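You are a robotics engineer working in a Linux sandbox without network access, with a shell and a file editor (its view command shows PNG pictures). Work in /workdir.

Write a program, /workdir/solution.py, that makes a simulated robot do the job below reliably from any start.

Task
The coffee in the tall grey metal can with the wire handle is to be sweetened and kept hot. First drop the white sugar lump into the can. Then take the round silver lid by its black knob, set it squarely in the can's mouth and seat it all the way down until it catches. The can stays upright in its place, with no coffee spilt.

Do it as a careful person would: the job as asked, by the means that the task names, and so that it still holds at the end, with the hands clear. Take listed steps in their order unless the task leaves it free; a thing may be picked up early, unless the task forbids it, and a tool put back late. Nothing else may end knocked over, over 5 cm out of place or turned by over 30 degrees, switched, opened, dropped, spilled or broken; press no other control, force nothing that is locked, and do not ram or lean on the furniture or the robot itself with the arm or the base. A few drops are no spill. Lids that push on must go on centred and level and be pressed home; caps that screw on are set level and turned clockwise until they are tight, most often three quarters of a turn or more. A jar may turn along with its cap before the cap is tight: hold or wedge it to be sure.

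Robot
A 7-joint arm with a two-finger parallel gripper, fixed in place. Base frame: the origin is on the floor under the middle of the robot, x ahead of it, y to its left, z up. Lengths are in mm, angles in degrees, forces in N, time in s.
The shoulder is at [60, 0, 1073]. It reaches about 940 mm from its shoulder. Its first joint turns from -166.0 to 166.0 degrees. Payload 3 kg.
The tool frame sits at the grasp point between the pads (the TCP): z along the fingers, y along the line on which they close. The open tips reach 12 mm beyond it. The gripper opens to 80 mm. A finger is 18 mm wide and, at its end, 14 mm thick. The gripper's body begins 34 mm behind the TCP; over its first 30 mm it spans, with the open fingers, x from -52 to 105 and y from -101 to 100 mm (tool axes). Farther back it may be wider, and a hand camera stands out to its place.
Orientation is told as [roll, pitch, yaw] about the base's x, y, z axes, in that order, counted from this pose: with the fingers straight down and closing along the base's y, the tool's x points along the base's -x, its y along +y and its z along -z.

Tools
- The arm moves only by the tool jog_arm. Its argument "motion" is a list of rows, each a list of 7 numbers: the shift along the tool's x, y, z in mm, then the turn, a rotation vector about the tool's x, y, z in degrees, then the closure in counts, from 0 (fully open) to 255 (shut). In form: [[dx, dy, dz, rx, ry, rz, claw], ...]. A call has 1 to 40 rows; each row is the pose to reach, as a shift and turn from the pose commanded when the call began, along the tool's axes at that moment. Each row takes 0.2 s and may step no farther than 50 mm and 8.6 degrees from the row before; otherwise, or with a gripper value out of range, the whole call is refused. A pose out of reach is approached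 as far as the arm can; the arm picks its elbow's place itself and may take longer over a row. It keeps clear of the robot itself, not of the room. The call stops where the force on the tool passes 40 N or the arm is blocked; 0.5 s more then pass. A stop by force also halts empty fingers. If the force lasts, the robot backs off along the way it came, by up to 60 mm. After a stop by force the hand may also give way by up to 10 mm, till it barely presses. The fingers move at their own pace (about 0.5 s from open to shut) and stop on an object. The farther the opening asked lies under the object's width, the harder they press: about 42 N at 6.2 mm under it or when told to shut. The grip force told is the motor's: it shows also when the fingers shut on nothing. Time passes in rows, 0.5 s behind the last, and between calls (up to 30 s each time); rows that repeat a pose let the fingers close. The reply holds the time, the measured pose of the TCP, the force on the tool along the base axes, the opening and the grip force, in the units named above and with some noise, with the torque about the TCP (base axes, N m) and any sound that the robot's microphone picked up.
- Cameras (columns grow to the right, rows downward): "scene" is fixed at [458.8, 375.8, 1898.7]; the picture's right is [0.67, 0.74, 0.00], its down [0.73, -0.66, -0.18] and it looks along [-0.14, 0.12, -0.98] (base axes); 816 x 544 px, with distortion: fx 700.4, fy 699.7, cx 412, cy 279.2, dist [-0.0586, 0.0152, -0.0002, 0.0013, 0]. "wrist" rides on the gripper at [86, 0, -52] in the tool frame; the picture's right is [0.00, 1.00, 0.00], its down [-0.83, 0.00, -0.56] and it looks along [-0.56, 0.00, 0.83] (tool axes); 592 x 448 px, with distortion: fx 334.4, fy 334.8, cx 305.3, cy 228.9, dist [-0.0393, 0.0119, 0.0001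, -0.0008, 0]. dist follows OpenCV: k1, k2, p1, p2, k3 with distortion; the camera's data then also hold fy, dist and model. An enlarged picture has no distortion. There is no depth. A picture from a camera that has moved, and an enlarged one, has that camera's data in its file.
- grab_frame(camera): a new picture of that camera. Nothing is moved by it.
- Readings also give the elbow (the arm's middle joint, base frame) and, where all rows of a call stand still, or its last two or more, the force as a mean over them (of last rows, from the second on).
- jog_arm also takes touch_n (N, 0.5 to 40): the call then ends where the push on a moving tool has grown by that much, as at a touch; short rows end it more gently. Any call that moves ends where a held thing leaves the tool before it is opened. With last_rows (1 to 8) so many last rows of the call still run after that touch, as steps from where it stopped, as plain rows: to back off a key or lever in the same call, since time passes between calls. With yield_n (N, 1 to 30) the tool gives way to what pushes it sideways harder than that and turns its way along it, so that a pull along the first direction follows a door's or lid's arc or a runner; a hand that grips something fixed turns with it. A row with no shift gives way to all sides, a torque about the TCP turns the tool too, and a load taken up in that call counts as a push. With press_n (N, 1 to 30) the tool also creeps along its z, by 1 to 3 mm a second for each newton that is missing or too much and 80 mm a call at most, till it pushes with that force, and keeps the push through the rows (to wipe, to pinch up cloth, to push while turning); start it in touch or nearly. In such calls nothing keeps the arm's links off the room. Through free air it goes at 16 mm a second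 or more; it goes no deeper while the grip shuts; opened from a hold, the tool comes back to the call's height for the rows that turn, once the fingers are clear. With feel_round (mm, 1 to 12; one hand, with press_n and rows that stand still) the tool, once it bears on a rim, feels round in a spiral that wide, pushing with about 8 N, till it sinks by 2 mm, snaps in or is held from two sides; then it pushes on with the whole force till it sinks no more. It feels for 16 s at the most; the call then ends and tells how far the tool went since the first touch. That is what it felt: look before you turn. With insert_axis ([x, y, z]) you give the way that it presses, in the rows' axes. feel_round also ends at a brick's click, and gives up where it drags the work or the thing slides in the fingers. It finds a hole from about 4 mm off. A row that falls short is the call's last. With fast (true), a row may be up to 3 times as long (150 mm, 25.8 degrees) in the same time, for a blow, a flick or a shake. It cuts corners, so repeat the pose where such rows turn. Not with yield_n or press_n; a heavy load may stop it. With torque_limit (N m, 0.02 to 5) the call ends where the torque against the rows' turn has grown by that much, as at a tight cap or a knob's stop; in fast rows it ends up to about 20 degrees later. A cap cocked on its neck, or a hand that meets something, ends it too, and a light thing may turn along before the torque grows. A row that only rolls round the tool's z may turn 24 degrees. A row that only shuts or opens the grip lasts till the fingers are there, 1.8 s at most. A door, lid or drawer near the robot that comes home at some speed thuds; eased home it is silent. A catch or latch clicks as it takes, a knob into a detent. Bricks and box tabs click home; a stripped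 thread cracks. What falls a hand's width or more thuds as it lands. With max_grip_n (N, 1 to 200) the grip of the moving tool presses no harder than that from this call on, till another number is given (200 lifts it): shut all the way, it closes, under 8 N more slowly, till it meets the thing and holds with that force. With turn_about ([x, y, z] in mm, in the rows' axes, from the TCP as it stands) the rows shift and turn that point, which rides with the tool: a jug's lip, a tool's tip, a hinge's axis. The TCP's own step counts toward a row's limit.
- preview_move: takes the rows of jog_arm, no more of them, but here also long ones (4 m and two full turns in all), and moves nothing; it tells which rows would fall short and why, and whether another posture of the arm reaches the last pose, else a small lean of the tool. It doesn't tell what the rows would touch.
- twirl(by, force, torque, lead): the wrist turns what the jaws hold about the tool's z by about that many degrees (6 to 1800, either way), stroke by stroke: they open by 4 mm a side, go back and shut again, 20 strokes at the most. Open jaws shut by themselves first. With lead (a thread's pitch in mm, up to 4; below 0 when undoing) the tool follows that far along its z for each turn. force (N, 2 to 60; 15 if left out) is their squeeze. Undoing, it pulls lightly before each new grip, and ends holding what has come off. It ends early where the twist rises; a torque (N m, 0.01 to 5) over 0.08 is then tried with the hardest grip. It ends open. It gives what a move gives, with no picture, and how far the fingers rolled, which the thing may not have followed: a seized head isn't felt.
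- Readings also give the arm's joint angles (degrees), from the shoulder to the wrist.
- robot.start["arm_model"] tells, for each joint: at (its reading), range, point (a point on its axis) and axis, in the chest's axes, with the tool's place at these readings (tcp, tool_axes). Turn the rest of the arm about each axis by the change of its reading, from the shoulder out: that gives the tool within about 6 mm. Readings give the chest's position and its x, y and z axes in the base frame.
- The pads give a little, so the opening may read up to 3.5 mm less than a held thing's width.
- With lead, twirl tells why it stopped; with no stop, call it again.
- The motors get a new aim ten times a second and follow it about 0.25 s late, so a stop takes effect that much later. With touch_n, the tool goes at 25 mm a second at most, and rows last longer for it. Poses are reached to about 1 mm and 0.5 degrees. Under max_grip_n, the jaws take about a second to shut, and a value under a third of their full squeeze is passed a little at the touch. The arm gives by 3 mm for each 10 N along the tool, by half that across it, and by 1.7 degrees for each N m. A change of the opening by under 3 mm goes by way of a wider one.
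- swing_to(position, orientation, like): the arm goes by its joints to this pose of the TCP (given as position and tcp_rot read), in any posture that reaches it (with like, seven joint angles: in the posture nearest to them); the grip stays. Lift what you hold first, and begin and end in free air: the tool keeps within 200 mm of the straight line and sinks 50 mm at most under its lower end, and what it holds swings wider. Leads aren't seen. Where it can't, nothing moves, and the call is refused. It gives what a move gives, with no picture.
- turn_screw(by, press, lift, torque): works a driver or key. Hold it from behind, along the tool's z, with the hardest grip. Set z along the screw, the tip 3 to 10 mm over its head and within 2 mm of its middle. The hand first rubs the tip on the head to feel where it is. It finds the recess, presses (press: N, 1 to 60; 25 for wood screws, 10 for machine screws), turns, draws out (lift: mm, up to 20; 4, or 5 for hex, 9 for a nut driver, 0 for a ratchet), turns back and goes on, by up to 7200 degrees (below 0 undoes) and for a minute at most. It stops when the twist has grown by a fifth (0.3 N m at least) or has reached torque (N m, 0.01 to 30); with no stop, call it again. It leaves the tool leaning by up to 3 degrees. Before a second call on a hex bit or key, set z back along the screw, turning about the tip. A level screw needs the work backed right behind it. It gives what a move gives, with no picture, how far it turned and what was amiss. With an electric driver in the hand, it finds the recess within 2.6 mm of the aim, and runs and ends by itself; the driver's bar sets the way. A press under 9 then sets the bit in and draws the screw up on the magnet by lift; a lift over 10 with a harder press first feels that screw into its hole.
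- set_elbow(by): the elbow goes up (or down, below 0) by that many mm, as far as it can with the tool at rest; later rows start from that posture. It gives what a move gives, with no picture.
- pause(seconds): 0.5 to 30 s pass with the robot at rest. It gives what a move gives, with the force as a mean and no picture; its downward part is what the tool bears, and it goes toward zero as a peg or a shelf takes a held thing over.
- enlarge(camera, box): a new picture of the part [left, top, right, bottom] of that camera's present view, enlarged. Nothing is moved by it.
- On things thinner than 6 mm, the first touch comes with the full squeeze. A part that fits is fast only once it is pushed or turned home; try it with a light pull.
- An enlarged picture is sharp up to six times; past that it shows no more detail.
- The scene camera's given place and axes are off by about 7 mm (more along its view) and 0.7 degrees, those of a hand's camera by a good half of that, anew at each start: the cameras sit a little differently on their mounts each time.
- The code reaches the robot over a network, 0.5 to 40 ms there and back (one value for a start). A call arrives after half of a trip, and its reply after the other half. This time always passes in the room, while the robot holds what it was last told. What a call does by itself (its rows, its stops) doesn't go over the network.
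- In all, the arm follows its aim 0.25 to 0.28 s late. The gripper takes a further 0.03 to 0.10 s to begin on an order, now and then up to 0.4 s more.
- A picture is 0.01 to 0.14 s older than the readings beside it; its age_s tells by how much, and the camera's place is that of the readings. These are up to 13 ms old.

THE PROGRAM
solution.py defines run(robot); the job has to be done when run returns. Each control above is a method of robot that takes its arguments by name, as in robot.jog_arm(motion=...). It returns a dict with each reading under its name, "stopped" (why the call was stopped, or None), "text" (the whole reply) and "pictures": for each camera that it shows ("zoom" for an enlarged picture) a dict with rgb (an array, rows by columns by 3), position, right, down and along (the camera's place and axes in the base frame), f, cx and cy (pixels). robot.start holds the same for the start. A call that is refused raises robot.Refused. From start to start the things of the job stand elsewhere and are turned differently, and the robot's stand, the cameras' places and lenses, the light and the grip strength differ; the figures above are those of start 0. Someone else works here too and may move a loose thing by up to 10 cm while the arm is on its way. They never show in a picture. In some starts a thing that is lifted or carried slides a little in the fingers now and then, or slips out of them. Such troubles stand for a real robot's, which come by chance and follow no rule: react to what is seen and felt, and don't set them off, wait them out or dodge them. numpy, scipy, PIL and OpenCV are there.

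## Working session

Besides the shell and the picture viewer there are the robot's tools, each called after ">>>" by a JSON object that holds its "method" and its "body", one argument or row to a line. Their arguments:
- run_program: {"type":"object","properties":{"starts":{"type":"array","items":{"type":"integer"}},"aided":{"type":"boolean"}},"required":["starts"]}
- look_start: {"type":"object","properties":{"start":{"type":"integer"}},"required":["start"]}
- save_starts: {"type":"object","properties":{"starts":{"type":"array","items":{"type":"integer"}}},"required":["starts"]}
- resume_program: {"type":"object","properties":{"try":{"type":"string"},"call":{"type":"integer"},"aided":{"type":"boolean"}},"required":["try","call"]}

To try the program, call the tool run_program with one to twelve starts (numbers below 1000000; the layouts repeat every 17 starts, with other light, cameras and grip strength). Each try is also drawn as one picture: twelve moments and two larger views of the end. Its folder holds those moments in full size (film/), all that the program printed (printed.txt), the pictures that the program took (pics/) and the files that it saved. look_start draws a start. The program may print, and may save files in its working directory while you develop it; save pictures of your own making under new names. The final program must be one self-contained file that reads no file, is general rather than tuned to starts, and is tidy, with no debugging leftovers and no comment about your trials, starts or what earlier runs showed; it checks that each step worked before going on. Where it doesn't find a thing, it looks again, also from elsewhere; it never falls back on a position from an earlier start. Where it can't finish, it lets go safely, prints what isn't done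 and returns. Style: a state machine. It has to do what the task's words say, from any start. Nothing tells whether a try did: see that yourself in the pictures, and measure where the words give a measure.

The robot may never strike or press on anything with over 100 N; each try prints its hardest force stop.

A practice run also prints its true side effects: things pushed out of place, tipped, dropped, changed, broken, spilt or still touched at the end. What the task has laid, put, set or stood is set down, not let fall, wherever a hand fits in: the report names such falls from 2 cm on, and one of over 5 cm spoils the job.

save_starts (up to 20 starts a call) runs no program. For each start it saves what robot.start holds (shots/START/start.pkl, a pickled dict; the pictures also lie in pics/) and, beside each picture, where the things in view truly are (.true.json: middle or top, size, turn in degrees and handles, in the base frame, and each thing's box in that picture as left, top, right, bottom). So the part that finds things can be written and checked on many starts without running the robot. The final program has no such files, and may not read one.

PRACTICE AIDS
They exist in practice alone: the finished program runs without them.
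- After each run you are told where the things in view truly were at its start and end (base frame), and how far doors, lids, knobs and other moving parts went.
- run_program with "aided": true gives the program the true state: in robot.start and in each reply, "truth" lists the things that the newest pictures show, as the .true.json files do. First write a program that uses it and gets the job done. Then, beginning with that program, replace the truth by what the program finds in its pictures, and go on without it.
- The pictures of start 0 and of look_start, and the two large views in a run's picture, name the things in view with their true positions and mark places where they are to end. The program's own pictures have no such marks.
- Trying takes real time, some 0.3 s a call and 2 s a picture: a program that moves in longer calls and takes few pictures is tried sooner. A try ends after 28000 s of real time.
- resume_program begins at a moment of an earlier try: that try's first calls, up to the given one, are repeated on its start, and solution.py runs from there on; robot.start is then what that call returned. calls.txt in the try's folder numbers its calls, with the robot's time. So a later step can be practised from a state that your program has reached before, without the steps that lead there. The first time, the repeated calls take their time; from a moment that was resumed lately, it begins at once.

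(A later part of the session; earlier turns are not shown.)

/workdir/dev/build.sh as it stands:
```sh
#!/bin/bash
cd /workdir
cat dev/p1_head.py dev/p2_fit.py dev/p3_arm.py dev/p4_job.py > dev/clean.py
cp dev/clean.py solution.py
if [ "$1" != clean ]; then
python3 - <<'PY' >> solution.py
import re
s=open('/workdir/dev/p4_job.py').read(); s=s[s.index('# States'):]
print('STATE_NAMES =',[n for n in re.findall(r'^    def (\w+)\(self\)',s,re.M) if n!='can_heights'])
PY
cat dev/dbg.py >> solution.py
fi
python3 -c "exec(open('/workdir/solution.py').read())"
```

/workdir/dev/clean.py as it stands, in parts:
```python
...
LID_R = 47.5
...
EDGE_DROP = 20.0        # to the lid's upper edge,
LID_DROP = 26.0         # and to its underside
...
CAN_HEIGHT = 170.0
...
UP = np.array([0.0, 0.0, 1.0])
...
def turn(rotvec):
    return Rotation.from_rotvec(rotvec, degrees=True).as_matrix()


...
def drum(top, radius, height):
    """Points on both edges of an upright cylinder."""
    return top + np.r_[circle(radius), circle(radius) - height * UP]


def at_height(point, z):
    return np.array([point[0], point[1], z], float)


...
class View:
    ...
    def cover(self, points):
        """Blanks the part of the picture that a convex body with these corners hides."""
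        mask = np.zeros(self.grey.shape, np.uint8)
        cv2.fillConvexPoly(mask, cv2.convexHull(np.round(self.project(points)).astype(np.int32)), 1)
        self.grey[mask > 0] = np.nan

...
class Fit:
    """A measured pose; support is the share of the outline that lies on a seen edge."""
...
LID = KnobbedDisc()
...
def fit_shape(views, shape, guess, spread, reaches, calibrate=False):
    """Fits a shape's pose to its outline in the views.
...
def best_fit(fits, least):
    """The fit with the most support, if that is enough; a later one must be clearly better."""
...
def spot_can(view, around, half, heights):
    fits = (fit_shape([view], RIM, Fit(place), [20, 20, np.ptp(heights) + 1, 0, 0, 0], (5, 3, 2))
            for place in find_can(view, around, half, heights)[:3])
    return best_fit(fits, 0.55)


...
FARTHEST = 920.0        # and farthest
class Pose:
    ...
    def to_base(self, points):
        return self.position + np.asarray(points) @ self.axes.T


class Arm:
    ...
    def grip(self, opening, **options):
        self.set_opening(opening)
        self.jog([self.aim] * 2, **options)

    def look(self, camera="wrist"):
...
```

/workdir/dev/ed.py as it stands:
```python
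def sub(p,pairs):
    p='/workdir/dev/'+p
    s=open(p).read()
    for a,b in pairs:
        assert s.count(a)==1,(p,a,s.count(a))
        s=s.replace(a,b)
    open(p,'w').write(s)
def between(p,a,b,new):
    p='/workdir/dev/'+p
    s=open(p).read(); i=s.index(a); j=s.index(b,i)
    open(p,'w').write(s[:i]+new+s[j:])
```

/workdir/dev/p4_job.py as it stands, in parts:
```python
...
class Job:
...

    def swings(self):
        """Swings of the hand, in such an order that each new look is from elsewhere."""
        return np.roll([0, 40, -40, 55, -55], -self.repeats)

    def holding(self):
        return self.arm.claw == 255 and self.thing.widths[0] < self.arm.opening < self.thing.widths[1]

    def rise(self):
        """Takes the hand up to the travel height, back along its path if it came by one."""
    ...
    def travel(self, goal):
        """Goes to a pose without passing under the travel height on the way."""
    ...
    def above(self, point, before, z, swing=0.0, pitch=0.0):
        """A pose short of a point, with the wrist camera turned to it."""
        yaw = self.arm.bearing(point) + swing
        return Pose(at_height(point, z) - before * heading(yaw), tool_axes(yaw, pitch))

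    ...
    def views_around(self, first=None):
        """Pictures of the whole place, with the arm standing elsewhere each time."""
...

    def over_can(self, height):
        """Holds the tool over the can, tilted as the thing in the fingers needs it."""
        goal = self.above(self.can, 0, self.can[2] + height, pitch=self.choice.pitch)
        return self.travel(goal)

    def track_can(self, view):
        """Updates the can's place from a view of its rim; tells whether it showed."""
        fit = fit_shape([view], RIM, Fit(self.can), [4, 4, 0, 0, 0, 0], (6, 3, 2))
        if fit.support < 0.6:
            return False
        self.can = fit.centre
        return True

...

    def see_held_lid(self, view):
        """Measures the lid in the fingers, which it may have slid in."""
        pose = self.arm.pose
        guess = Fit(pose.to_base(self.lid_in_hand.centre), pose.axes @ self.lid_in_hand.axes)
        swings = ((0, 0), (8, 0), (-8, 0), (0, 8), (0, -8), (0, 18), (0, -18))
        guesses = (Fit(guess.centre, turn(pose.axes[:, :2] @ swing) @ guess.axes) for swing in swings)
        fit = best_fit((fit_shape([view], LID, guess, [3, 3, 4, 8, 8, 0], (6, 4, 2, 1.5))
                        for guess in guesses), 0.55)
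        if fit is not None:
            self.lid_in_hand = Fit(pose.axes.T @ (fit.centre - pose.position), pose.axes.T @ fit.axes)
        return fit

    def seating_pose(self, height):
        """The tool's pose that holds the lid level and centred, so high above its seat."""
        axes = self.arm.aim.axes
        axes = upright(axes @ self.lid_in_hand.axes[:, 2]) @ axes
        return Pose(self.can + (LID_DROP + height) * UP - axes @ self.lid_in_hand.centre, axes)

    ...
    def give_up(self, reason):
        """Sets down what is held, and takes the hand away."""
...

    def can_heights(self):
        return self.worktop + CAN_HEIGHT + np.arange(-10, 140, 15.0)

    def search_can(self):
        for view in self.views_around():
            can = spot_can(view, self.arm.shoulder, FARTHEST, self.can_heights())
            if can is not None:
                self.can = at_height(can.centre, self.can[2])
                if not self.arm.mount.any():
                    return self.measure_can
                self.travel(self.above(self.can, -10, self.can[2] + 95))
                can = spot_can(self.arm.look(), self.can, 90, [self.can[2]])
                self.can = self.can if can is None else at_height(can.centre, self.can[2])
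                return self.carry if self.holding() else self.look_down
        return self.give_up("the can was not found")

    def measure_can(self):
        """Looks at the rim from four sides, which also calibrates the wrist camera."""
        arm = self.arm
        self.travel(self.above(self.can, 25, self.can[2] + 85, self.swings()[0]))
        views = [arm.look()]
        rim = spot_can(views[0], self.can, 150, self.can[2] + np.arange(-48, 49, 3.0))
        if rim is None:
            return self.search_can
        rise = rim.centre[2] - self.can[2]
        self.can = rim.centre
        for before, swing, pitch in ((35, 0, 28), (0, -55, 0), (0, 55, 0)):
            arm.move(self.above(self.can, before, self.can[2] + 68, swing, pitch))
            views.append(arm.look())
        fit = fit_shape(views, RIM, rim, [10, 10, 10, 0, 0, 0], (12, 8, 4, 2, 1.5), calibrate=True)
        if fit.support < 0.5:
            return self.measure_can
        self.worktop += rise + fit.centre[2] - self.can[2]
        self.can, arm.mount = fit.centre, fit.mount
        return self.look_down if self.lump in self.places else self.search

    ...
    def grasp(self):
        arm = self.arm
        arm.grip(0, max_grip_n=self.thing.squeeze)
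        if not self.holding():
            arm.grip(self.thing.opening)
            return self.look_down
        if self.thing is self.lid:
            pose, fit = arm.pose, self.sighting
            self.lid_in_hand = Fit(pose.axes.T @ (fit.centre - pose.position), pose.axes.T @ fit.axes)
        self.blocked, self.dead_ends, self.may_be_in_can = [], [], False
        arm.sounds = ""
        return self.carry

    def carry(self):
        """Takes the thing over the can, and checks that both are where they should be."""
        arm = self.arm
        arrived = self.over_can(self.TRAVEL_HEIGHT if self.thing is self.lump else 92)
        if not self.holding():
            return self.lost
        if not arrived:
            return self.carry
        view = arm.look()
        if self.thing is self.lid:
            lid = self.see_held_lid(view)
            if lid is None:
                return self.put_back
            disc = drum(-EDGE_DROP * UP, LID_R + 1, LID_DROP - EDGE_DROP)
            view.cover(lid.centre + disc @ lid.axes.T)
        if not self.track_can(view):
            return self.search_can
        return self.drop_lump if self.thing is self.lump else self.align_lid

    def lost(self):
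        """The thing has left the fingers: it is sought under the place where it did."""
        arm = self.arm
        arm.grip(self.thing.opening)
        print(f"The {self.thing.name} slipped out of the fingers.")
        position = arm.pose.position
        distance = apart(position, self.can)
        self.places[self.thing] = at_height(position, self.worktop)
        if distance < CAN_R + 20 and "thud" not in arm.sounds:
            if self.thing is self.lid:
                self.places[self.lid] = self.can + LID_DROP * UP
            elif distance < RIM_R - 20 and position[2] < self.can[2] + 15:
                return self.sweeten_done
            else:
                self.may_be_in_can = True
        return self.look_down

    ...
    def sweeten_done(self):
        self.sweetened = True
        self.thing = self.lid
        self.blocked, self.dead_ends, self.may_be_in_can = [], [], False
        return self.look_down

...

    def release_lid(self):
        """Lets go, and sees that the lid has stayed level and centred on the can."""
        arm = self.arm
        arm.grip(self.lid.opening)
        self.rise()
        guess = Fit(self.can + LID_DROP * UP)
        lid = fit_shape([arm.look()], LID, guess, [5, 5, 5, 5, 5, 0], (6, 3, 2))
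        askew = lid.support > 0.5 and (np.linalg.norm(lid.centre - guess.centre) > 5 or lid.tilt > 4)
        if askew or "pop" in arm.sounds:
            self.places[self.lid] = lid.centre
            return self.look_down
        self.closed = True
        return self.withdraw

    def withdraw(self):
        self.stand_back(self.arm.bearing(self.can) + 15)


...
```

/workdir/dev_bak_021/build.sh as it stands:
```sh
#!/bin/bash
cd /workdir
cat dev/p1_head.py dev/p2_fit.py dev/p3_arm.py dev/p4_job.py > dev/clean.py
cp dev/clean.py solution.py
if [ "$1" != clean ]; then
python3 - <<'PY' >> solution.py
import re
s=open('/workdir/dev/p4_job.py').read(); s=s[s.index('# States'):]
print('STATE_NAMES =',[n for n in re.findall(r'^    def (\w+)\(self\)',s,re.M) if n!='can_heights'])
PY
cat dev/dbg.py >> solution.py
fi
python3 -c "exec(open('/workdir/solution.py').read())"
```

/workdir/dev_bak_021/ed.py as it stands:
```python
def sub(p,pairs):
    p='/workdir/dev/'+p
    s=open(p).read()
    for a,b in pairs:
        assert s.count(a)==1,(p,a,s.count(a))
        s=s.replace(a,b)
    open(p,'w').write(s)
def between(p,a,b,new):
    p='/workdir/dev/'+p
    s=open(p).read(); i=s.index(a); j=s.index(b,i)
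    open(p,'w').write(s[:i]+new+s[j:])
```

>>> {"method": "run_program", "body": {
  "starts": [0,2,4,6,7,9,10,12],
  "aided": true
}}

```text
start 0: the program ran to its end; ended at 147 s after 70 calls; force stops 0; side effects: none; picture: runs/025_start0/film.png
truly, at the start (base frame, mm): sugar lump middle [238.0, 582.0, 857.0], turned -140.0 degrees; milk can middle [523.0, 512.0, 997.0], turned -135.0 degrees; milk can bail middle [590.0, 445.0, 1048.0], turned to -100.0 degrees (shut -100.0, open 0.0)
truly, at the end (base frame, mm): milk can middle [524.0, 513.0, 997.0], turned -135.0 degrees; milk can lid middle [524.0, 513.0, 1098.0], turned -158.0 degrees; milk can bail middle [591.0, 446.0, 1048.0], turned to -100.0 degrees (shut -100.0, open 0.0); medium ring knob middle [519.0, 335.0, 876.0], turned to 0.0 degrees (shut 0.0, open 170.0)
truly, parts that move: milk can bail turns from -100 (shut) to 0 (open) degrees: -100 at the start, -100 to -100 on the way, -100 at the end; medium ring knob turns from 0 (shut) to 170 (open) degrees: 0 at the start, 0 to 0 on the way, 0 at the end; large ring knob turns from 0 (shut) to 170 (open) degrees: 0 at the start, 0 to 0 on the way, 0 at the end; wok ring knob turns from 0 (shut) to 170 (open) degrees: 0 at the start, 0 to 0 on the way, 0 at the end; lighter button slides from 0 (shut) to 4 (open) mm: -0 at the start, -0 to -0 on the way, -0 at the end; crockery cupboard right drawer slides from 0 (shut) to 359 (open) mm: 0 at the start, 0 to 0 on the way, 0 at the end; pot cupboard left door turns from 0 (shut) to 100 (open) degrees: 0 at the start, 0 to 0 on the way, 0 at the end; flask pump slides from 0 (shut) to 22 (open) mm: -0 at the start, -0 to -0 on the way, -0 at the end
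STALE sugar lump [ 13.5 -12.3   0. ]
STALE can [ 12.5 -14.5   0. ]
STALE lid [ 12.7 -44.7   0. ]
STALE can [-11.8   1.6   0. ]
STALE seat [ 4.3 -0.3  0. ]
Done: the sugar is in the coffee and the lid has caught.
survey measure_can look_down reach look_down reach grasp carry search_can carry drop_lump sweeten_done look_down reach look_down reach grasp carry align_lid press_lid release_lid withdraw

start 2: the program ran to its end; ended at 148 s after 73 calls; force stops 0; side effects: none; picture: runs/025_start2/film.png
truly, at the start (base frame, mm): sugar lump middle [175.0, 669.0, 857.0], turned 148.0 degrees; milk can middle [452.0, 512.0, 997.0], turned -135.0 degrees; milk can bail middle [519.0, 445.0, 1048.0], turned to -100.0 degrees (shut -100.0, open 0.0)
truly, at the end (base frame, mm): milk can middle [452.0, 512.0, 997.0], turned -136.0 degrees; milk can lid middle [452.0, 512.0, 1098.0], turned -162.0 degrees; milk can bail middle [518.0, 445.0, 1048.0], turned to -100.0 degrees (shut -100.0, open 0.0); medium ring knob middle [448.0, 335.0, 876.0], turned to 0.0 degrees (shut 0.0, open 170.0)
truly, parts that move: milk can bail turns from -100 (shut) to 0 (open) degrees: -100 at the start, -100 to -100 on the way, -100 at the end; medium ring knob turns from 0 (shut) to 170 (open) degrees: 0 at the start, 0 to 0 on the way, 0 at the end; large ring knob turns from 0 (shut) to 170 (open) degrees: 0 at the start, 0 to 0 on the way, 0 at the end; wok ring knob turns from 0 (shut) to 170 (open) degrees: 0 at the start, 0 to 0 on the way, 0 at the end; simmer ring knob turns from 0 (shut) to 170 (open) degrees: 0 at the start, 0 to 0 on the way, 0 at the end; lighter button slides from 0 (shut) to 4 (open) mm: -0 at the start, -0 to -0 on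 the way, -0 at the end; crockery cupboard right drawer slides from 0 (shut) to 359 (open) mm: 0 at the start, 0 to 0 on the way, 0 at the end
STALE sugar lump [-24.5  -6.1   0. ]
STALE can [-6.4  5.3  0. ]
STALE lid [ 35.9 -37.6   0. ]
STALE can [ -7.9 -31.9   0. ]
STALE seat [-0.9  4.1  0. ]
Done: the sugar is in the coffee and the lid has caught.
survey measure_can look_down reach look_down reach grasp carry drop_lump sweeten_done look_down reach look_down reach grasp carry search_can carry align_lid press_lid release_lid withdraw

start 4: the program ran to its end; ended at 144 s after 71 calls; force stops 0; side effects: none; picture: runs/025_start4/film.png
truly, at the start (base frame, mm): sugar lump middle [458.0, 631.0, 857.0], turned 97.0 degrees; milk can middle [523.0, 441.0, 997.0], turned -135.0 degrees
truly, at the end (base frame, mm): milk can middle [523.0, 442.0, 997.0], turned -135.0 degrees; milk can lid middle [523.0, 442.0, 1098.0], turned -151.0 degrees; milk can bail middle [590.0, 374.0, 1048.0], turned to -100.0 degrees (shut -100.0, open 0.0); medium ring knob middle [519.0, 264.0, 876.0], turned to 0.0 degrees (shut 0.0, open 170.0)
truly, parts that move: milk can bail turns from -100 (shut) to 0 (open) degrees: -100 at the start, -100 to -100 on the way, -100 at the end; medium ring knob turns from 0 (shut) to 170 (open) degrees: 0 at the start, 0 to 0 on the way, 0 at the end; large ring knob turns from 0 (shut) to 170 (open) degrees: 0 at the start, 0 to 0 on the way, 0 at the end; wok ring knob turns from 0 (shut) to 170 (open) degrees: 0 at the start, 0 to 0 on the way, 0 at the end; simmer ring knob turns from 0 (shut) to 170 (open) degrees: 0 at the start, 0 to 0 on the way, 0 at the end; flask pump slides from 0 (shut) to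 22 (open) mm: -0 at the start, -0 to -0 on the way, -0 at the end; lighter button slides from 0 (shut) to 4 (open) mm: -0 at the start, -0 to -0 on the way, -0 at the end; crockery cupboard right drawer slides from 0 (shut) to 359 (open) mm: 0 at the start, 0 to 0 on the way, 0 at the end
STALE sugar lump [ -5.2 -25.3   0. ]
STALE can [ 10.  -35.8   0. ]
STALE lid [-7.  -9.3  0. ]
STALE can [  5.9 -18.    0. ]
STALE seat [-1.8  6.8  0. ]
Done: the sugar is in the coffee and the lid has caught.
survey measure_can look_down reach look_down reach grasp carry search_can carry drop_lump sweeten_done look_down reach grasp carry search_can carry align_lid press_lid release_lid withdraw

start 6: the program ran to its end; ended at 164 s after 83 calls; force stops 0; side effects: none; picture: runs/025_start6/film.png
truly, at the start (base frame, mm): sugar lump middle [405.0, 735.0, 857.0], turned 85.0 degrees; milk can middle [559.0, 477.0, 997.0], turned -135.0 degrees
truly, at the end (base frame, mm): milk can middle [559.0, 477.0, 997.0], turned -135.0 degrees; milk can lid middle [559.0, 477.0, 1098.0], turned -151.0 degrees; milk can bail middle [626.0, 410.0, 1048.0], turned to -100.0 degrees (shut -100.0, open 0.0); medium ring knob middle [554.0, 299.0, 876.0], turned to 0.0 degrees (shut 0.0, open 170.0)
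truly, parts that move: milk can bail turns from -100 (shut) to 0 (open) degrees: -100 at the start, -100 to -100 on the way, -100 at the end; medium ring knob turns from 0 (shut) to 170 (open) degrees: 0 at the start, 0 to 0 on the way, 0 at the end; large ring knob turns from 0 (shut) to 170 (open) degrees: 0 at the start, 0 to 0 on the way, 0 at the end; wok ring knob turns from 0 (shut) to 170 (open) degrees: 0 at the start, 0 to 0 on the way, 0 at the end; simmer ring knob turns from 0 (shut) to 170 (open) degrees: 0 at the start, 0 to 0 on the way, 0 at the end; lighter button slides from 0 (shut) to 4 (open) mm: -0 at the start, -0 to -0 on the way, -0 at the end; press ram slides from 0 (shut) to 93 (open) mm: 0 at the start, 0 to 0 on the way, 0 at the end; crockery cupboard right drawer slides from 0 (shut) to 359 (open) mm: 0 at the start, 0 to 0 on the way, 0 at the end
STALE sugar lump [24.8 -7.9  0. ]
STALE can [-36.6  29.4   0. ]
STALE lid [-22.5 -62.1   0. ]
STALE can [20.5 -5.5  0. ]
STALE seat [ 5.5 -2.3  0. ]
Done: the sugar is in the coffee and the lid has caught.
survey measure_can look_down reach look_down reach grasp carry search_can carry drop_lump sweeten_done look_down reach look_down reach grasp carry search_can carry align_lid press_lid release_lid withdraw

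start 7: the program ran to its end; ended at 151 s after 74 calls; force stops 0; side effects: none; picture: runs/025_start7/film.png
truly, at the start (base frame, mm): sugar lump middle [187.0, 607.0, 857.0], turned -7.0 degrees; milk can middle [488.0, 477.0, 997.0], turned -135.0 degrees
truly, at the end (base frame, mm): milk can middle [488.0, 477.0, 997.0], turned -135.0 degrees; milk can lid middle [488.0, 477.0, 1098.0], turned -162.0 degrees; milk can bail middle [555.0, 410.0, 1048.0], turned to -100.0 degrees (shut -100.0, open 0.0); medium ring knob middle [484.0, 299.0, 876.0], turned to 0.0 degrees (shut 0.0, open 170.0)
truly, parts that move: milk can bail turns from -100 (shut) to 0 (open) degrees: -100 at the start, -100 to -100 on the way, -100 at the end; medium ring knob turns from 0 (shut) to 170 (open) degrees: 0 at the start, 0 to 0 on the way, 0 at the end; large ring knob turns from 0 (shut) to 170 (open) degrees: 0 at the start, 0 to 0 on the way, 0 at the end; wok ring knob turns from 0 (shut) to 170 (open) degrees: 0 at the start, 0 to 0 on the way, 0 at the end; simmer ring knob turns from 0 (shut) to 170 (open) degrees: 0 at the start, 0 to 0 on the way, 0 at the end; lighter button slides from 0 (shut) to 4 (open) mm: -0 at the start, -0 to -0 on the way, -0 at the end; crockery cupboard right drawer slides from 0 (shut) to 359 (open) mm: 0 at the start, 0 to 0 on the way, 0 at the end
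STALE sugar lump [-14.5 -23.9   0. ]
STALE can [-19.2 -10.9   0. ]
STALE lid [-59.9 -31.9   0. ]
STALE can [-59.9 -53.1   0. ]
STALE seat [ 6.  -3.4  0. ]
Done: the sugar is in the coffee and the lid has caught.
survey measure_can look_down reach look_down reach grasp carry search_can carry drop_lump sweeten_done look_down reach look_down reach grasp carry search_can carry align_lid press_lid release_lid withdraw

start 9: the program ran to its end; ended at 144 s after 71 calls; force stops 0; side effects: none; picture: runs/025_start9/film.png
truly, at the start (base frame, mm): sugar lump middle [543.0, 246.0, 857.0], turned -35.0 degrees; milk can middle [682.0, -8.0, 997.0], turned 180.0 degrees; milk can bail middle [682.0, -103.0, 1048.0], turned to -100.0 degrees (shut -100.0, open 0.0)
truly, at the end (base frame, mm): milk can middle [682.0, -8.0, 997.0], turned -180.0 degrees; milk can lid middle [682.0, -8.0, 1098.0], turned 164.0 degrees; milk can bail middle [682.0, -103.0, 1048.0], turned to -100.0 degrees (shut -100.0, open 0.0); medium ring knob middle [554.0, -130.0, 876.0], turned to 0.0 degrees (shut 0.0, open 170.0)
truly, parts that move: milk can bail turns from -100 (shut) to 0 (open) degrees: -100 at the start, -100 to -100 on the way, -100 at the end; medium ring knob turns from 0 (shut) to 170 (open) degrees: 0 at the start, 0 to 0 on the way, 0 at the end; large ring knob turns from 0 (shut) to 170 (open) degrees: 0 at the start, 0 to 0 on the way, 0 at the end; wok ring knob turns from 0 (shut) to 170 (open) degrees: 0 at the start, 0 to 0 on the way, 0 at the end; lighter button slides from 0 (shut) to 4 (open) mm: -0 at the start, -0 to -0 on the way, -0 at the end; crockery cupboard right drawer slides from 0 (shut) to 359 (open) mm: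 0 at the start, 0 to 0 on the way, 0 at the end; simmer ring knob turns from 0 (shut) to 170 (open) degrees: 0 at the start, 0 to 0 on the way, 0 at the end
STALE sugar lump [-32.5  35.2   0. ]
STALE can [ 23.9 -25.3   0. ]
STALE lid [ 11.5 -12.    0. ]
STALE can [-7.9  2.   0. ]
STALE seat [-1.8 -5.5  0. ]
Done: the sugar is in the coffee and the lid has caught.
survey measure_can look_down reach look_down reach grasp carry search_can carry drop_lump sweeten_done look_down reach look_down reach grasp carry align_lid press_lid release_lid withdraw

start 10: the program ran to its end; ended at 147 s after 72 calls; force stops 0; side effects: none; picture: runs/025_start10/film.png
truly, at the start (base frame, mm): sugar lump middle [419.0, 544.0, 857.0], turned 74.0 degrees; milk can middle [488.0, 406.0, 997.0], turned -135.0 degrees; milk can bail middle [555.0, 339.0, 1048.0], turned to -100.0 degrees (shut -100.0, open 0.0)
truly, at the end (base frame, mm): milk can middle [488.0, 406.0, 997.0], turned -135.0 degrees; milk can lid middle [488.0, 406.0, 1098.0], turned -152.0 degrees; milk can bail middle [554.0, 339.0, 1048.0], turned to -100.0 degrees (shut -100.0, open 0.0); medium ring knob middle [484.0, 229.0, 876.0], turned to 0.0 degrees (shut 0.0, open 170.0)
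truly, parts that move: milk can bail turns from -100 (shut) to 0 (open) degrees: -100 at the start, -100 to -100 on the way, -100 at the end; medium ring knob turns from 0 (shut) to 170 (open) degrees: 0 at the start, 0 to 0 on the way, 0 at the end; large ring knob turns from 0 (shut) to 170 (open) degrees: 0 at the start, 0 to 0 on the way, 0 at the end; wok ring knob turns from 0 (shut) to 170 (open) degrees: 0 at the start, 0 to 0 on the way, 0 at the end; simmer ring knob turns from 0 (shut) to 170 (open) degrees: 0 at the start, 0 to 0 on the way, 0 at the end; lighter button slides from 0 (shut) to 4 (open) mm: -0 at the start, -0 to -0 on the way, -0 at the end; crockery cupboard right drawer slides from 0 (shut) to 359 (open) mm: 0 at the start, 0 to 0 on the way, 0 at the end
STALE sugar lump [-15.6  20.7   0. ]
STALE can [17.6 -2.   0. ]
STALE lid [-8.9 -5.6  0. ]
STALE can [22.6 20.1  0. ]
STALE seat [-1.9  5.9  0. ]
Done: the sugar is in the coffee and the lid has caught.
survey measure_can look_down reach look_down reach grasp carry search_can carry drop_lump sweeten_done look_down reach grasp carry search_can carry align_lid press_lid release_lid withdraw

start 12: the program ran to its end; ended at 164 s after 85 calls; force stops 0; side effects: none; picture: runs/025_start12/film.png
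truly, at the start (base frame, mm): sugar lump middle [155.0, 619.0, 857.0], turned -58.0 degrees; milk can middle [453.0, 441.0, 997.0], turned -135.0 degrees; milk can bail middle [520.0, 374.0, 1048.0], turned to -100.0 degrees (shut -100.0, open 0.0)
truly, at the end (base frame, mm): milk can middle [453.0, 442.0, 997.0], turned -135.0 degrees; milk can lid middle [453.0, 442.0, 1098.0], turned -167.0 degrees; milk can bail middle [520.0, 375.0, 1048.0], turned to -100.0 degrees (shut -100.0, open 0.0); medium ring knob middle [448.0, 264.0, 876.0], turned to 0.0 degrees (shut 0.0, open 170.0)
truly, parts that move: milk can bail turns from -100 (shut) to 0 (open) degrees: -100 at the start, -100 to -100 on the way, -100 at the end; medium ring knob turns from 0 (shut) to 170 (open) degrees: 0 at the start, 0 to 0 on the way, 0 at the end; large ring knob turns from 0 (shut) to 170 (open) degrees: 0 at the start, 0 to 0 on the way, 0 at the end; wok ring knob turns from 0 (shut) to 170 (open) degrees: 0 at the start, 0 to 0 on the way, 0 at the end; simmer ring knob turns from 0 (shut) to 170 (open) degrees: 0 at the start, 0 to 0 on the way, 0 at the end; lighter button slides from 0 (shut) to 4 (open) mm: -0 at the start, -0 to -0 on the way, -0 at the end; crockery cupboard right drawer slides from 0 (shut) to 359 (open) mm: 0 at the start, 0 to 0 on the way, 0 at the end
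STALE sugar lump [ 32.3 -37.    0. ]
STALE can [15.8 -8.9  0. ]
STALE lid [-45.2  -1.6   0. ]
STALE can [-12.4  13.9   0. ]
STALE seat [3.7 1.9 0. ]
Done: the sugar is in the coffee and the lid has caught.
survey measure_can look_down reach look_down reach grasp carry search_can carry drop_lump sweeten_done look_down reach look_down reach grasp carry search_can carry search_can carry align_lid press_lid release_lid withdraw
```

```bash
cd /workdir && for s in 4 7 12; do echo == $s; sed -n '/STALE seat/,$p' runs/025_start$s/trace.txt | cut -c1-330; done; sed -n '/STATE grasp lid/,/STATE align/p' runs/025_start12/trace.txt | cut -c1-200
```

```text
== 4
STALE seat [-1.8  6.8  0. ]
STATE press_lid lid worktop 851.7 can [ 522.6  441.7 1083.2]
  #64 jog_arm 10 {'touch_n': 3.0} t=123.5 p=[520.4, 447.6, 1109.4] r=[-0.1, 0.1, 43.6] F=[0.2, 0.4, 0.0] w=21.6 g=41.8 stopped in row 6: the force on the tool changed by as much as was asked; the commanded pose now lies on the row's line, as far along as the tool got
  #65 jog_arm 12 {'press_n': 20} t=126.5 p=[520.5, 447.8, 1109.2] r=[-0.3, -0.7, 43.5] F=[-2.08, -1.37, 17.82] w=21.6 g=41.6
  #66 jog_arm 20 {'press_n': 25, 'feel_round': 4} t=137.0 p=[523.0, 441.8, 1109.3] r=[-0.2, -0.8, 43.6] F=[-0.14, -0.02, 8.38] w=21.6 g=42.2 the tool went since the first touch: [2.5, -6.0, 0.5] heard: snap stopped in row 20: it sank and bears again, or is held from two sides; the commanded pose is now the measured one
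  #67 jog_arm 8 {'press_n': 2} t=139.2 p=[522.9, 441.6, 1109.4] r=[-0.3, -0.8, 43.5] F=[-1.69, -2.3, 1.8] w=21.6 g=42.0
STATE release_lid lid worktop 851.7 can [ 522.6  441.7 1083.2]
  #68 jog_arm 2  t=140.3 p=[523.2, 443.1, 1109.7] r=[-0.3, -0.8, 43.5] F=[-0.57, -0.71, 0.43] w=46.6 g=0.1
  #69 jog_arm 4  t=141.7 p=[523.9, 442.1, 1158.5] r=[-0.3, -0.8, 43.5] F=[-0.58, -0.27, 0.42] w=46.6 g=0.2
  #70 grab_frame {'camera': 'wrist'} [('can', 523.0, 442.0, 997.0, -135.0, 0), ('lid', 523.0, 442.0, 1098.0, -151.0, 0)]
    fit_shape -> Fit([ 522.9  442.1 1110.4] yaw -0.0 tilt 0.2 sup 0.87)
STATE withdraw lid worktop 851.7 can [ 522.6  441.7 1083.2]
  #71 jog_arm 10  t=144.3 p=[269.3, 341.9, 1217.6] r=[0.1, 0.0, 58.5] F=[-0.67, -0.52, -0.03] w=46.6 g=0.0
Done: the sugar is in the coffee and the lid has caught.
== 7
STALE seat [ 6.  -3.4  0. ]
STATE press_lid lid worktop 852.0 can [ 487.1  476.5 1082.8]
  #67 jog_arm 10 {'touch_n': 3.0} t=131.2 p=[492.3, 472.1, 1109.3] r=[0.1, 0.2, 48.5] F=[-0.5, -0.3, 0.2] w=21.7 g=40.9 stopped in row 5: the force on the tool changed by as much as was asked; the commanded pose now lies on the row's line, as far along as the tool got
  #68 jog_arm 12 {'press_n': 20} t=134.2 p=[492.3, 472.1, 1109.2] r=[0.0, -0.5, 48.6] F=[-0.17, -0.22, 17.55] w=21.7 g=41.0
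  #69 jog_arm 20 {'press_n': 25, 'feel_round': 4} t=143.4 p=[487.3, 475.8, 1109.8] r=[0.1, -0.4, 48.6] F=[-0.26, -0.27, 8.79] w=21.7 g=41.3 the tool went since the first touch: [-5.0, 3.7, 0.5] heard: snap stopped in row 20: it sank and bears again, or is held from two sides; the commanded pose is now the measured one
  #70 jog_arm 8 {'press_n': 2} t=145.5 p=[487.4, 475.6, 1109.8] r=[0.1, -0.5, 48.6] F=[-1.3, 1.8, 1.58] w=21.7 g=41.0
STATE release_lid lid worktop 852.0 can [ 487.1  476.5 1082.8]
  #71 jog_arm 2  t=146.6 p=[487.6, 475.0, 1109.5] r=[0.1, -0.5, 48.6] F=[-0.61, 0.25, -0.08] w=45.9 g=0.0
  #72 jog_arm 4  t=148.0 p=[487.8, 474.8, 1157.1] r=[0.1, -0.5, 48.6] F=[-0.02, -0.15, 0.34] w=45.9 g=0.0
  #73 grab_frame {'camera': 'wrist'} [('lump', 505.0, 480.0, 925.0, -160.0, 90), ('can', 488.0, 477.0, 997.0, -135.0, 0), ('lid', 488.0, 477.0, 1098.0, -162.0, 0)]
    fit_shape -> Fit([ 487.5  476.6 1109.8] yaw -0.0 tilt 0.4 sup 0.89)
STATE withdraw lid worktop 852.0 can [ 487.1  476.5 1082.8]
  #74 jog_arm 10  t=150.5 p=[239.0, 355.4, 1219.0] r=[0.0, 0.2, 62.8] F=[-0.95, 0.0, 0.19] w=45.9 g=0.0
Done: the sugar is in the coffee and the lid has caught.
== 12
STALE seat [3.7 1.9 0. ]
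STATE press_lid lid worktop 851.6 can [ 451.6  441.  1082.4]
  #78 jog_arm 10 {'touch_n': 3.0} t=149.6 p=[455.6, 441.5, 1107.3] r=[0.0, -0.2, 48.3] F=[0.4, 0.3, 0.4] w=21.5 g=39.1 stopped in row 6: the force on the tool changed by as much as was asked; the commanded pose now lies on the row's line, as far along as the tool got
  #79 jog_arm 12 {'press_n': 20} t=152.5 p=[455.6, 441.5, 1107.2] r=[-0.1, -0.8, 48.3] F=[0.22, -1.59, 17.92] w=21.5 g=38.7
  #80 jog_arm 20 {'press_n': 25, 'feel_round': 4} t=157.2 p=[452.4, 440.9, 1107.1] r=[-0.1, -0.3, 48.2] F=[0.17, -0.81, 9.39] w=21.5 g=38.9 the tool went since the first touch: [-3.2, -0.5, 0.0] stopped in row 20: it sank and bears again, or is held from two sides; the commanded pose is now the measured one
  #81 jog_arm 8 {'press_n': 2} t=159.3 p=[451.9, 440.5, 1107.6] r=[0.0, -0.3, 48.2] F=[-0.22, 0.41, 1.91] w=21.5 g=39.1 heard: snap
STATE release_lid lid worktop 851.6 can [ 451.6  441.  1082.4]
  #82 jog_arm 2  t=160.9 p=[451.9, 440.5, 1107.6] r=[0.0, -0.3, 48.2] F=[-0.25, 0.18, 0.24] w=46.4 g=0.0
  #83 jog_arm 4  t=162.2 p=[451.3, 440.2, 1158.9] r=[0.0, -0.3, 48.2] F=[-0.03, -0.02, 0.27] w=46.4 g=0.1
  #84 grab_frame {'camera': 'wrist'} [('lump', 452.0, 422.0, 925.0, 20.0, 90), ('can', 453.0, 442.0, 997.0, -135.0, 0), ('lid', 453.0, 442.0, 1098.0, -167.0, 0)]
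    fit_shape -> Fit([ 451.8  441.5 1109.3] yaw -0.0 tilt 1.0 sup 0.82)
STATE withdraw lid worktop 851.6 can [ 451.6  441.  1082.4]
  #85 jog_arm 8  t=164.4 p=[239.5, 355.5, 1218.9] r=[0.0, 0.1, 63.3] F=[-0.76, -0.72, -0.04] w=46.4 g=0.1
Done: the sugar is in the coffee and the lid has caught.
STATE grasp lid worktop 851.6 can [ 451.4  441.1 1082.4]
  #54 jog_arm 2 {'max_grip_n': 200.0} t=116.7 p=[281.6, 607.1, 875.4] r=[0.0, 0.2, 74.9] F=[0.11, 0.06, 0.42] w=22.0 g=38.6
STALE can [-12.4  13.9   0. ]
STATE carry lid worktop 851.6 can [ 439.   455.  1082.4]
  #55 jog_arm 10  t=119.2 p=[276.5, 608.6, 1154.9] r=[0.0, 0.2, 74.9] F=[-0.33, -0.41, 0.46] w=21.5 g=38.5
  #56 jog_arm 8  t=121.4 p=[436.4, 456.0, 1172.0] r=[-0.2, -0.1, 49.9] F=[0.38, -0.76, -0.22] w=21.5 g=39.2
  #57 grab_frame {'camera': 'wrist'} [('can', 453.0, 441.0, 997.0, -135.0, 0), ('lid', 438.0, 457.0, 1163.0, -166.0, 0)]
    see_held_lid -> Fit([ 436.9  457.  1174. ] yaw -25.0 tilt 0.2 sup 0.86)
    fit_shape -> Fit([ 437.1  453.3 1082.4] yaw 0.0 tilt 0.0 sup 0.13)
STATE search_can lid worktop 851.6 can [ 439.   455.  1082.4]
  #58 grab_frame {'camera': 'scene'} [('can', 453.0, 441.0, 997.0, -135.0, 0), ('lid', 437.0, 457.0, 1163.0, -166.0, 0)]
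    spot_can -> None
  #59 jog_arm 8  t=125.9 p=[226.4, 361.9, 1215.5] r=[-0.2, 0.0, 64.9] F=[-0.25, -0.17, -0.35] w=21.5 g=39.3
  #60 grab_frame {'camera': 'scene'} [('lump', 447.0, 419.0, 951.0, 168.0, 100), ('can', 453.0, 441.0, 997.0, -135.0, 0), ('lid', 227.0, 363.0, 1206.0, -151.0, 0)]
    spot_can -> Fit([ 443.6  450.5 1076.3] yaw 0.0 tilt 0.0 sup 0.97)
  #61 jog_arm 9  t=130.5 p=[449.5, 454.5, 1176.4] r=[0.0, 0.1, 49.4] F=[0.5, 0.47, -0.4] w=21.5 g=39.3
  #62 grab_frame {'camera': 'wrist'} [('lump', 447.0, 419.0, 951.0, 168.0, 100), ('can', 453.0, 441.0, 997.0, -135.0, 0), ('lid', 450.0, 455.0, 1167.0, -166.0, 0)]
    spot_can -> None
STATE carry lid worktop 851.6 can [ 443.6  450.5 1082.4]
  #63 jog_arm 3  t=131.7 p=[442.9, 446.6, 1174.0] r=[0.1, 0.1, 49.4] F=[0.28, -0.17, -0.35] w=21.5 g=39.2
  #64 grab_frame {'camera': 'wrist'} [('lump', 447.0, 419.0, 951.0, 168.0, 100), ('can', 453.0, 441.0, 997.0, -135.0, 0), ('lid', 444.0, 448.0, 1165.0, -166.0, 0)]
    see_held_lid -> Fit([ 443.3  447.4 1176.2] yaw -25.5 tilt 0.2 sup 0.87)
    fit_shape -> Fit([ 448.5  445.2 1082.4] yaw 0.0 tilt 0.0 sup 0.10)
STATE search_can lid worktop 851.6 can [ 443.6  450.5 1082.4]
  #65 grab_frame {'camera': 'scene'} [('can', 453.0, 441.0, 997.0, -135.0, 0), ('lid', 444.0, 448.0, 1165.0, -166.0, 0)]
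    spot_can -> None
  #66 jog_arm 8  t=136.4 p=[228.3, 359.8, 1216.0] r=[0.2, -0.1, 64.3] F=[-0.96, -0.35, -0.63] w=21.5 g=39.3
  #67 grab_frame {'camera': 'scene'} [('lump', 447.0, 419.0, 951.0, 168.0, 100), ('can', 453.0, 441.0, 997.0, -135.0, 0), ('lid', 229.0, 361.0, 1207.0, -151.0, 0)]
    spot_can -> Fit([ 443.6  450.5 1076.4] yaw 0.0 tilt 0.0 sup 0.96)
  #68 jog_arm 9  t=140.9 p=[449.7, 456.6, 1176.3] r=[0.0, -0.2, 49.3] F=[0.48, 0.21, -0.16] w=21.5 g=39.0
  #69 grab_frame {'camera': 'wrist'} [('lump', 447.0, 419.0, 951.0, 168.0, 100), ('can', 453.0, 441.0, 997.0, -135.0, 0), ('lid', 451.0, 458.0, 1167.0, -166.0, 0)]
    spot_can -> Fit([ 451.3  440.9 1082.2] yaw 0.0 tilt 0.0 sup 0.57)
STATE carry lid worktop 851.6 can [ 451.3  440.9 1082.4]
  #70 jog_arm 3  t=142.1 p=[450.5, 438.5, 1173.4] r=[0.0, -0.2, 48.3] F=[-0.22, -0.21, -0.64] w=21.5 g=38.5
  #71 grab_frame {'camera': 'wrist'} [('lump', 447.0, 419.0, 951.0, 168.0, 100), ('can', 453.0, 441.0, 997.0, -135.0, 0), ('lid', 451.0, 439.0, 1164.0, -167.0, 0)]
    see_held_lid -> Fit([ 451.   439.2 1175.2] yaw -26.6 tilt 0.1 sup 0.90)
    fit_shape -> Fit([ 451.6  441.  1082.4] yaw 0.0 tilt 0.0 sup 0.91)
STATE align_lid lid worktop 851.6 can [ 451.6  441.  1082.4]
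```

```bash
cd /workdir && grep -ho "sup [0-9.]* mount" runs/01[1-9]*/trace.txt runs/02*/trace.txt | awk '{print $2}' | sort | uniq -c | head -5; python3 - <<'E'
import sys; sys.path.insert(0,'dev')
from ed import *
between('p4_job.py','    def search_can(self):','    def measure_can','''    def search_can(self):
        """Finds the can anew, when it is not where it was."""
        arm = self.arm
        for view in self.views_around():
            can = spot_can(view, arm.shoulder, FARTHEST, self.can_heights())
            if can is None:
                continue
            self.can = at_height(can.centre, self.can[2])
            if not arm.mount.any():
                return self.measure_can
            self.travel(self.above(self.can, -20, self.can[2] + 110))
            close = arm.look()
            self.hide_held_lid(close)
            can = spot_can(close, self.can, 90, [self.can[2]])
            if can is not None:
                self.can = at_height(can.centre, self.can[2])
            return self.carry
        return self.give_up("the can was not found")

''')
between('p4_job.py','    def carry(self):','    def lost(self):','''    def carry(self):
        """Takes the thing over the can, and checks that both are where they should be."""
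        arm = self.arm
        z = self.travel_z if self.thing is self.lump else self.travel_z + 17
        arrived = self.travel(self.above(self.can, 0, z, pitch=self.choice.pitch))
        if not self.holding():
            return self.lost
        if not arrived:
            return self.carry
        view = arm.look()
        if self.thing is self.lid and self.see_held_lid(view) is None:
            return self.put_back
        self.hide_held_lid(view)
        if not self.track_can(view):
            return self.search_can
        return self.drop_lump if self.thing is self.lump else self.align_lid

''')
between('p4_job.py','    def over_can(self, height):','    def track_can','')
between('p4_job.py','    def release_lid(self):','    def withdraw','''    def release_lid(self):
        """Lets go, and sees that the lid has stayed level and centred on the can."""
        arm = self.arm
        arm.grip(self.lid.opening)
        self.rise()
        seat = Fit(self.can + LID_DROP * UP)
        for swing in self.swings()[:3]:
            self.travel(self.above(self.can, 0, self.travel_z, swing))
            lid = fit_shape([arm.look()], LID, seat, [5, 5, 5, 5, 5, 0], (6, 3, 2))
            if lid.support > 0.5 and np.linalg.norm(lid.centre - seat.centre) < 5 and lid.tilt < 4:
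                self.closed = "pop" not in arm.sounds
                break
        self.places[self.lid] = seat.centre
        return self.withdraw if self.closed else self.look_down

''')
between('p4_job.py','    def see_held_lid(self, view):','    def seating_pose','''    def take_lid_in_hand(self, fit):
        """Keeps the lid's pose in the tool's frame."""
        pose = self.arm.pose
        self.lid_in_hand = Fit(pose.axes.T @ (fit.centre - pose.position), pose.axes.T @ fit.axes)

    def held_lid(self):
        pose = self.arm.pose
        return Fit(pose.to_base(self.lid_in_hand.centre), pose.axes @ self.lid_in_hand.axes)

    def see_held_lid(self, view):
        """Measures the lid in the fingers, which it may have slid or rolled in."""
        lid = self.held_lid()
        rolls = ((0, 0), (8, 0), (-8, 0), (0, 8), (0, -8), (0, 18), (0, -18))
        guesses = (Fit(lid.centre, turn(self.arm.pose.axes[:, :2] @ roll) @ lid.axes)
                   for roll in rolls)
        fit = best_fit((fit_shape([view], LID, guess, [3, 3, 4, 8, 8, 0], (6, 4, 2, 1.5))
                        for guess in guesses), 0.55)
        if fit is not None:
            self.take_lid_in_hand(fit)
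        return fit

    def hide_held_lid(self, view):
        if self.thing is self.lid and self.holding():
            lid = self.held_lid()
            disc = drum(-EDGE_DROP * UP, LID_R + 1, LID_DROP - EDGE_DROP)
            view.cover(lid.centre + disc @ lid.axes.T)

''')
sub('p4_job.py',[
('''            pose, fit = arm.pose, self.sighting
            self.lid_in_hand = Fit(pose.axes.T @ (fit.centre - pose.position), pose.axes.T @ fit.axes)
        self.blocked, self.dead_ends, self.may_be_in_can = [], [], False
''','''            self.take_lid_in_hand(self.sighting)
        self.forget_setbacks()
'''),
("        self.thing = self.lid\n        self.blocked, self.dead_ends, self.may_be_in_can = [], [], False\n","        self.thing = self.lid\n        self.forget_setbacks()\n"),
("    def holding(self):\n        return self.arm.claw == 255 and self.thing.widths[0] < self.arm.opening < self.thing.widths[1]\n",
 "    def forget_setbacks(self):\n        self.blocked, self.dead_ends, self.may_be_in_can = [], [], False\n\n    def holding(self):\n        least, most = self.thing.widths\n        return self.arm.claw == 255 and least < self.arm.opening < most\n"),
("    def can_heights(self):\n        return self.worktop + CAN_HEIGHT + np.arange(-10, 140, 15.0)\n\n",""),
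("    def swings(self):","    def can_heights(self):\n        \"\"\"The heights at which the rim may be, on the worktop or on a burner.\"\"\"\n        return self.worktop + CAN_HEIGHT + np.arange(-10, 140, 15.0)\n\n    def swings(self):"),
])
E
dev/build.sh clean; awk 'length>100{print FILENAME": "FNR": "$0}' dev/p[1-4]_*.py
```

```text
      1 0.62
      3 0.64
      4 0.65
      6 0.66
     10 0.67
dev/p3_arm.py: 109:         poses = [pose for a, b in zip((self.aim, *waypoints), waypoints) for pose in a.line_to(b, step)]
dev/p3_arm.py: 127:         return self.jog(self.aim.line_to(near, 5.0) + near.line_to(goal, 2.0) + [goal] * 2, touch_n=3.0)
dev/p3_arm.py: 177:     return np.hypot(np.maximum(across, 0), np.maximum(above, 0)) + np.minimum(np.maximum(across, above), 0)
dev/p4_job.py: 23:         fits = (fit_shape([view], shape, Fit(fit.centre + rise * reach * UP, turn(yaw * UP) @ fit.axes),
dev/p4_job.py: 34:                 for side in range(0, 360, 90) for skew in range(-36, 48, 12) for shift in (0, -5, 5)]
dev/p4_job.py: 61:         return best_fit([fit_shape([view], LID, fit, [reach] * 3 + [4, 4, 0], (reach, 4, 2, 1.5))], 0.55)
dev/p4_job.py: 116:                 state = self.give_up(f"too many tries at '{state.__name__}' with the {self.thing.name}")
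dev/p4_job.py: 259:             top = top.shifted((self.CLEAR_OF_CAN / distance - 1) * at_height(top.position - self.can, 0))
dev/p4_job.py: 331:         return self.give_up("the lid was not found" if self.worktop is None else "the can was not found")
```

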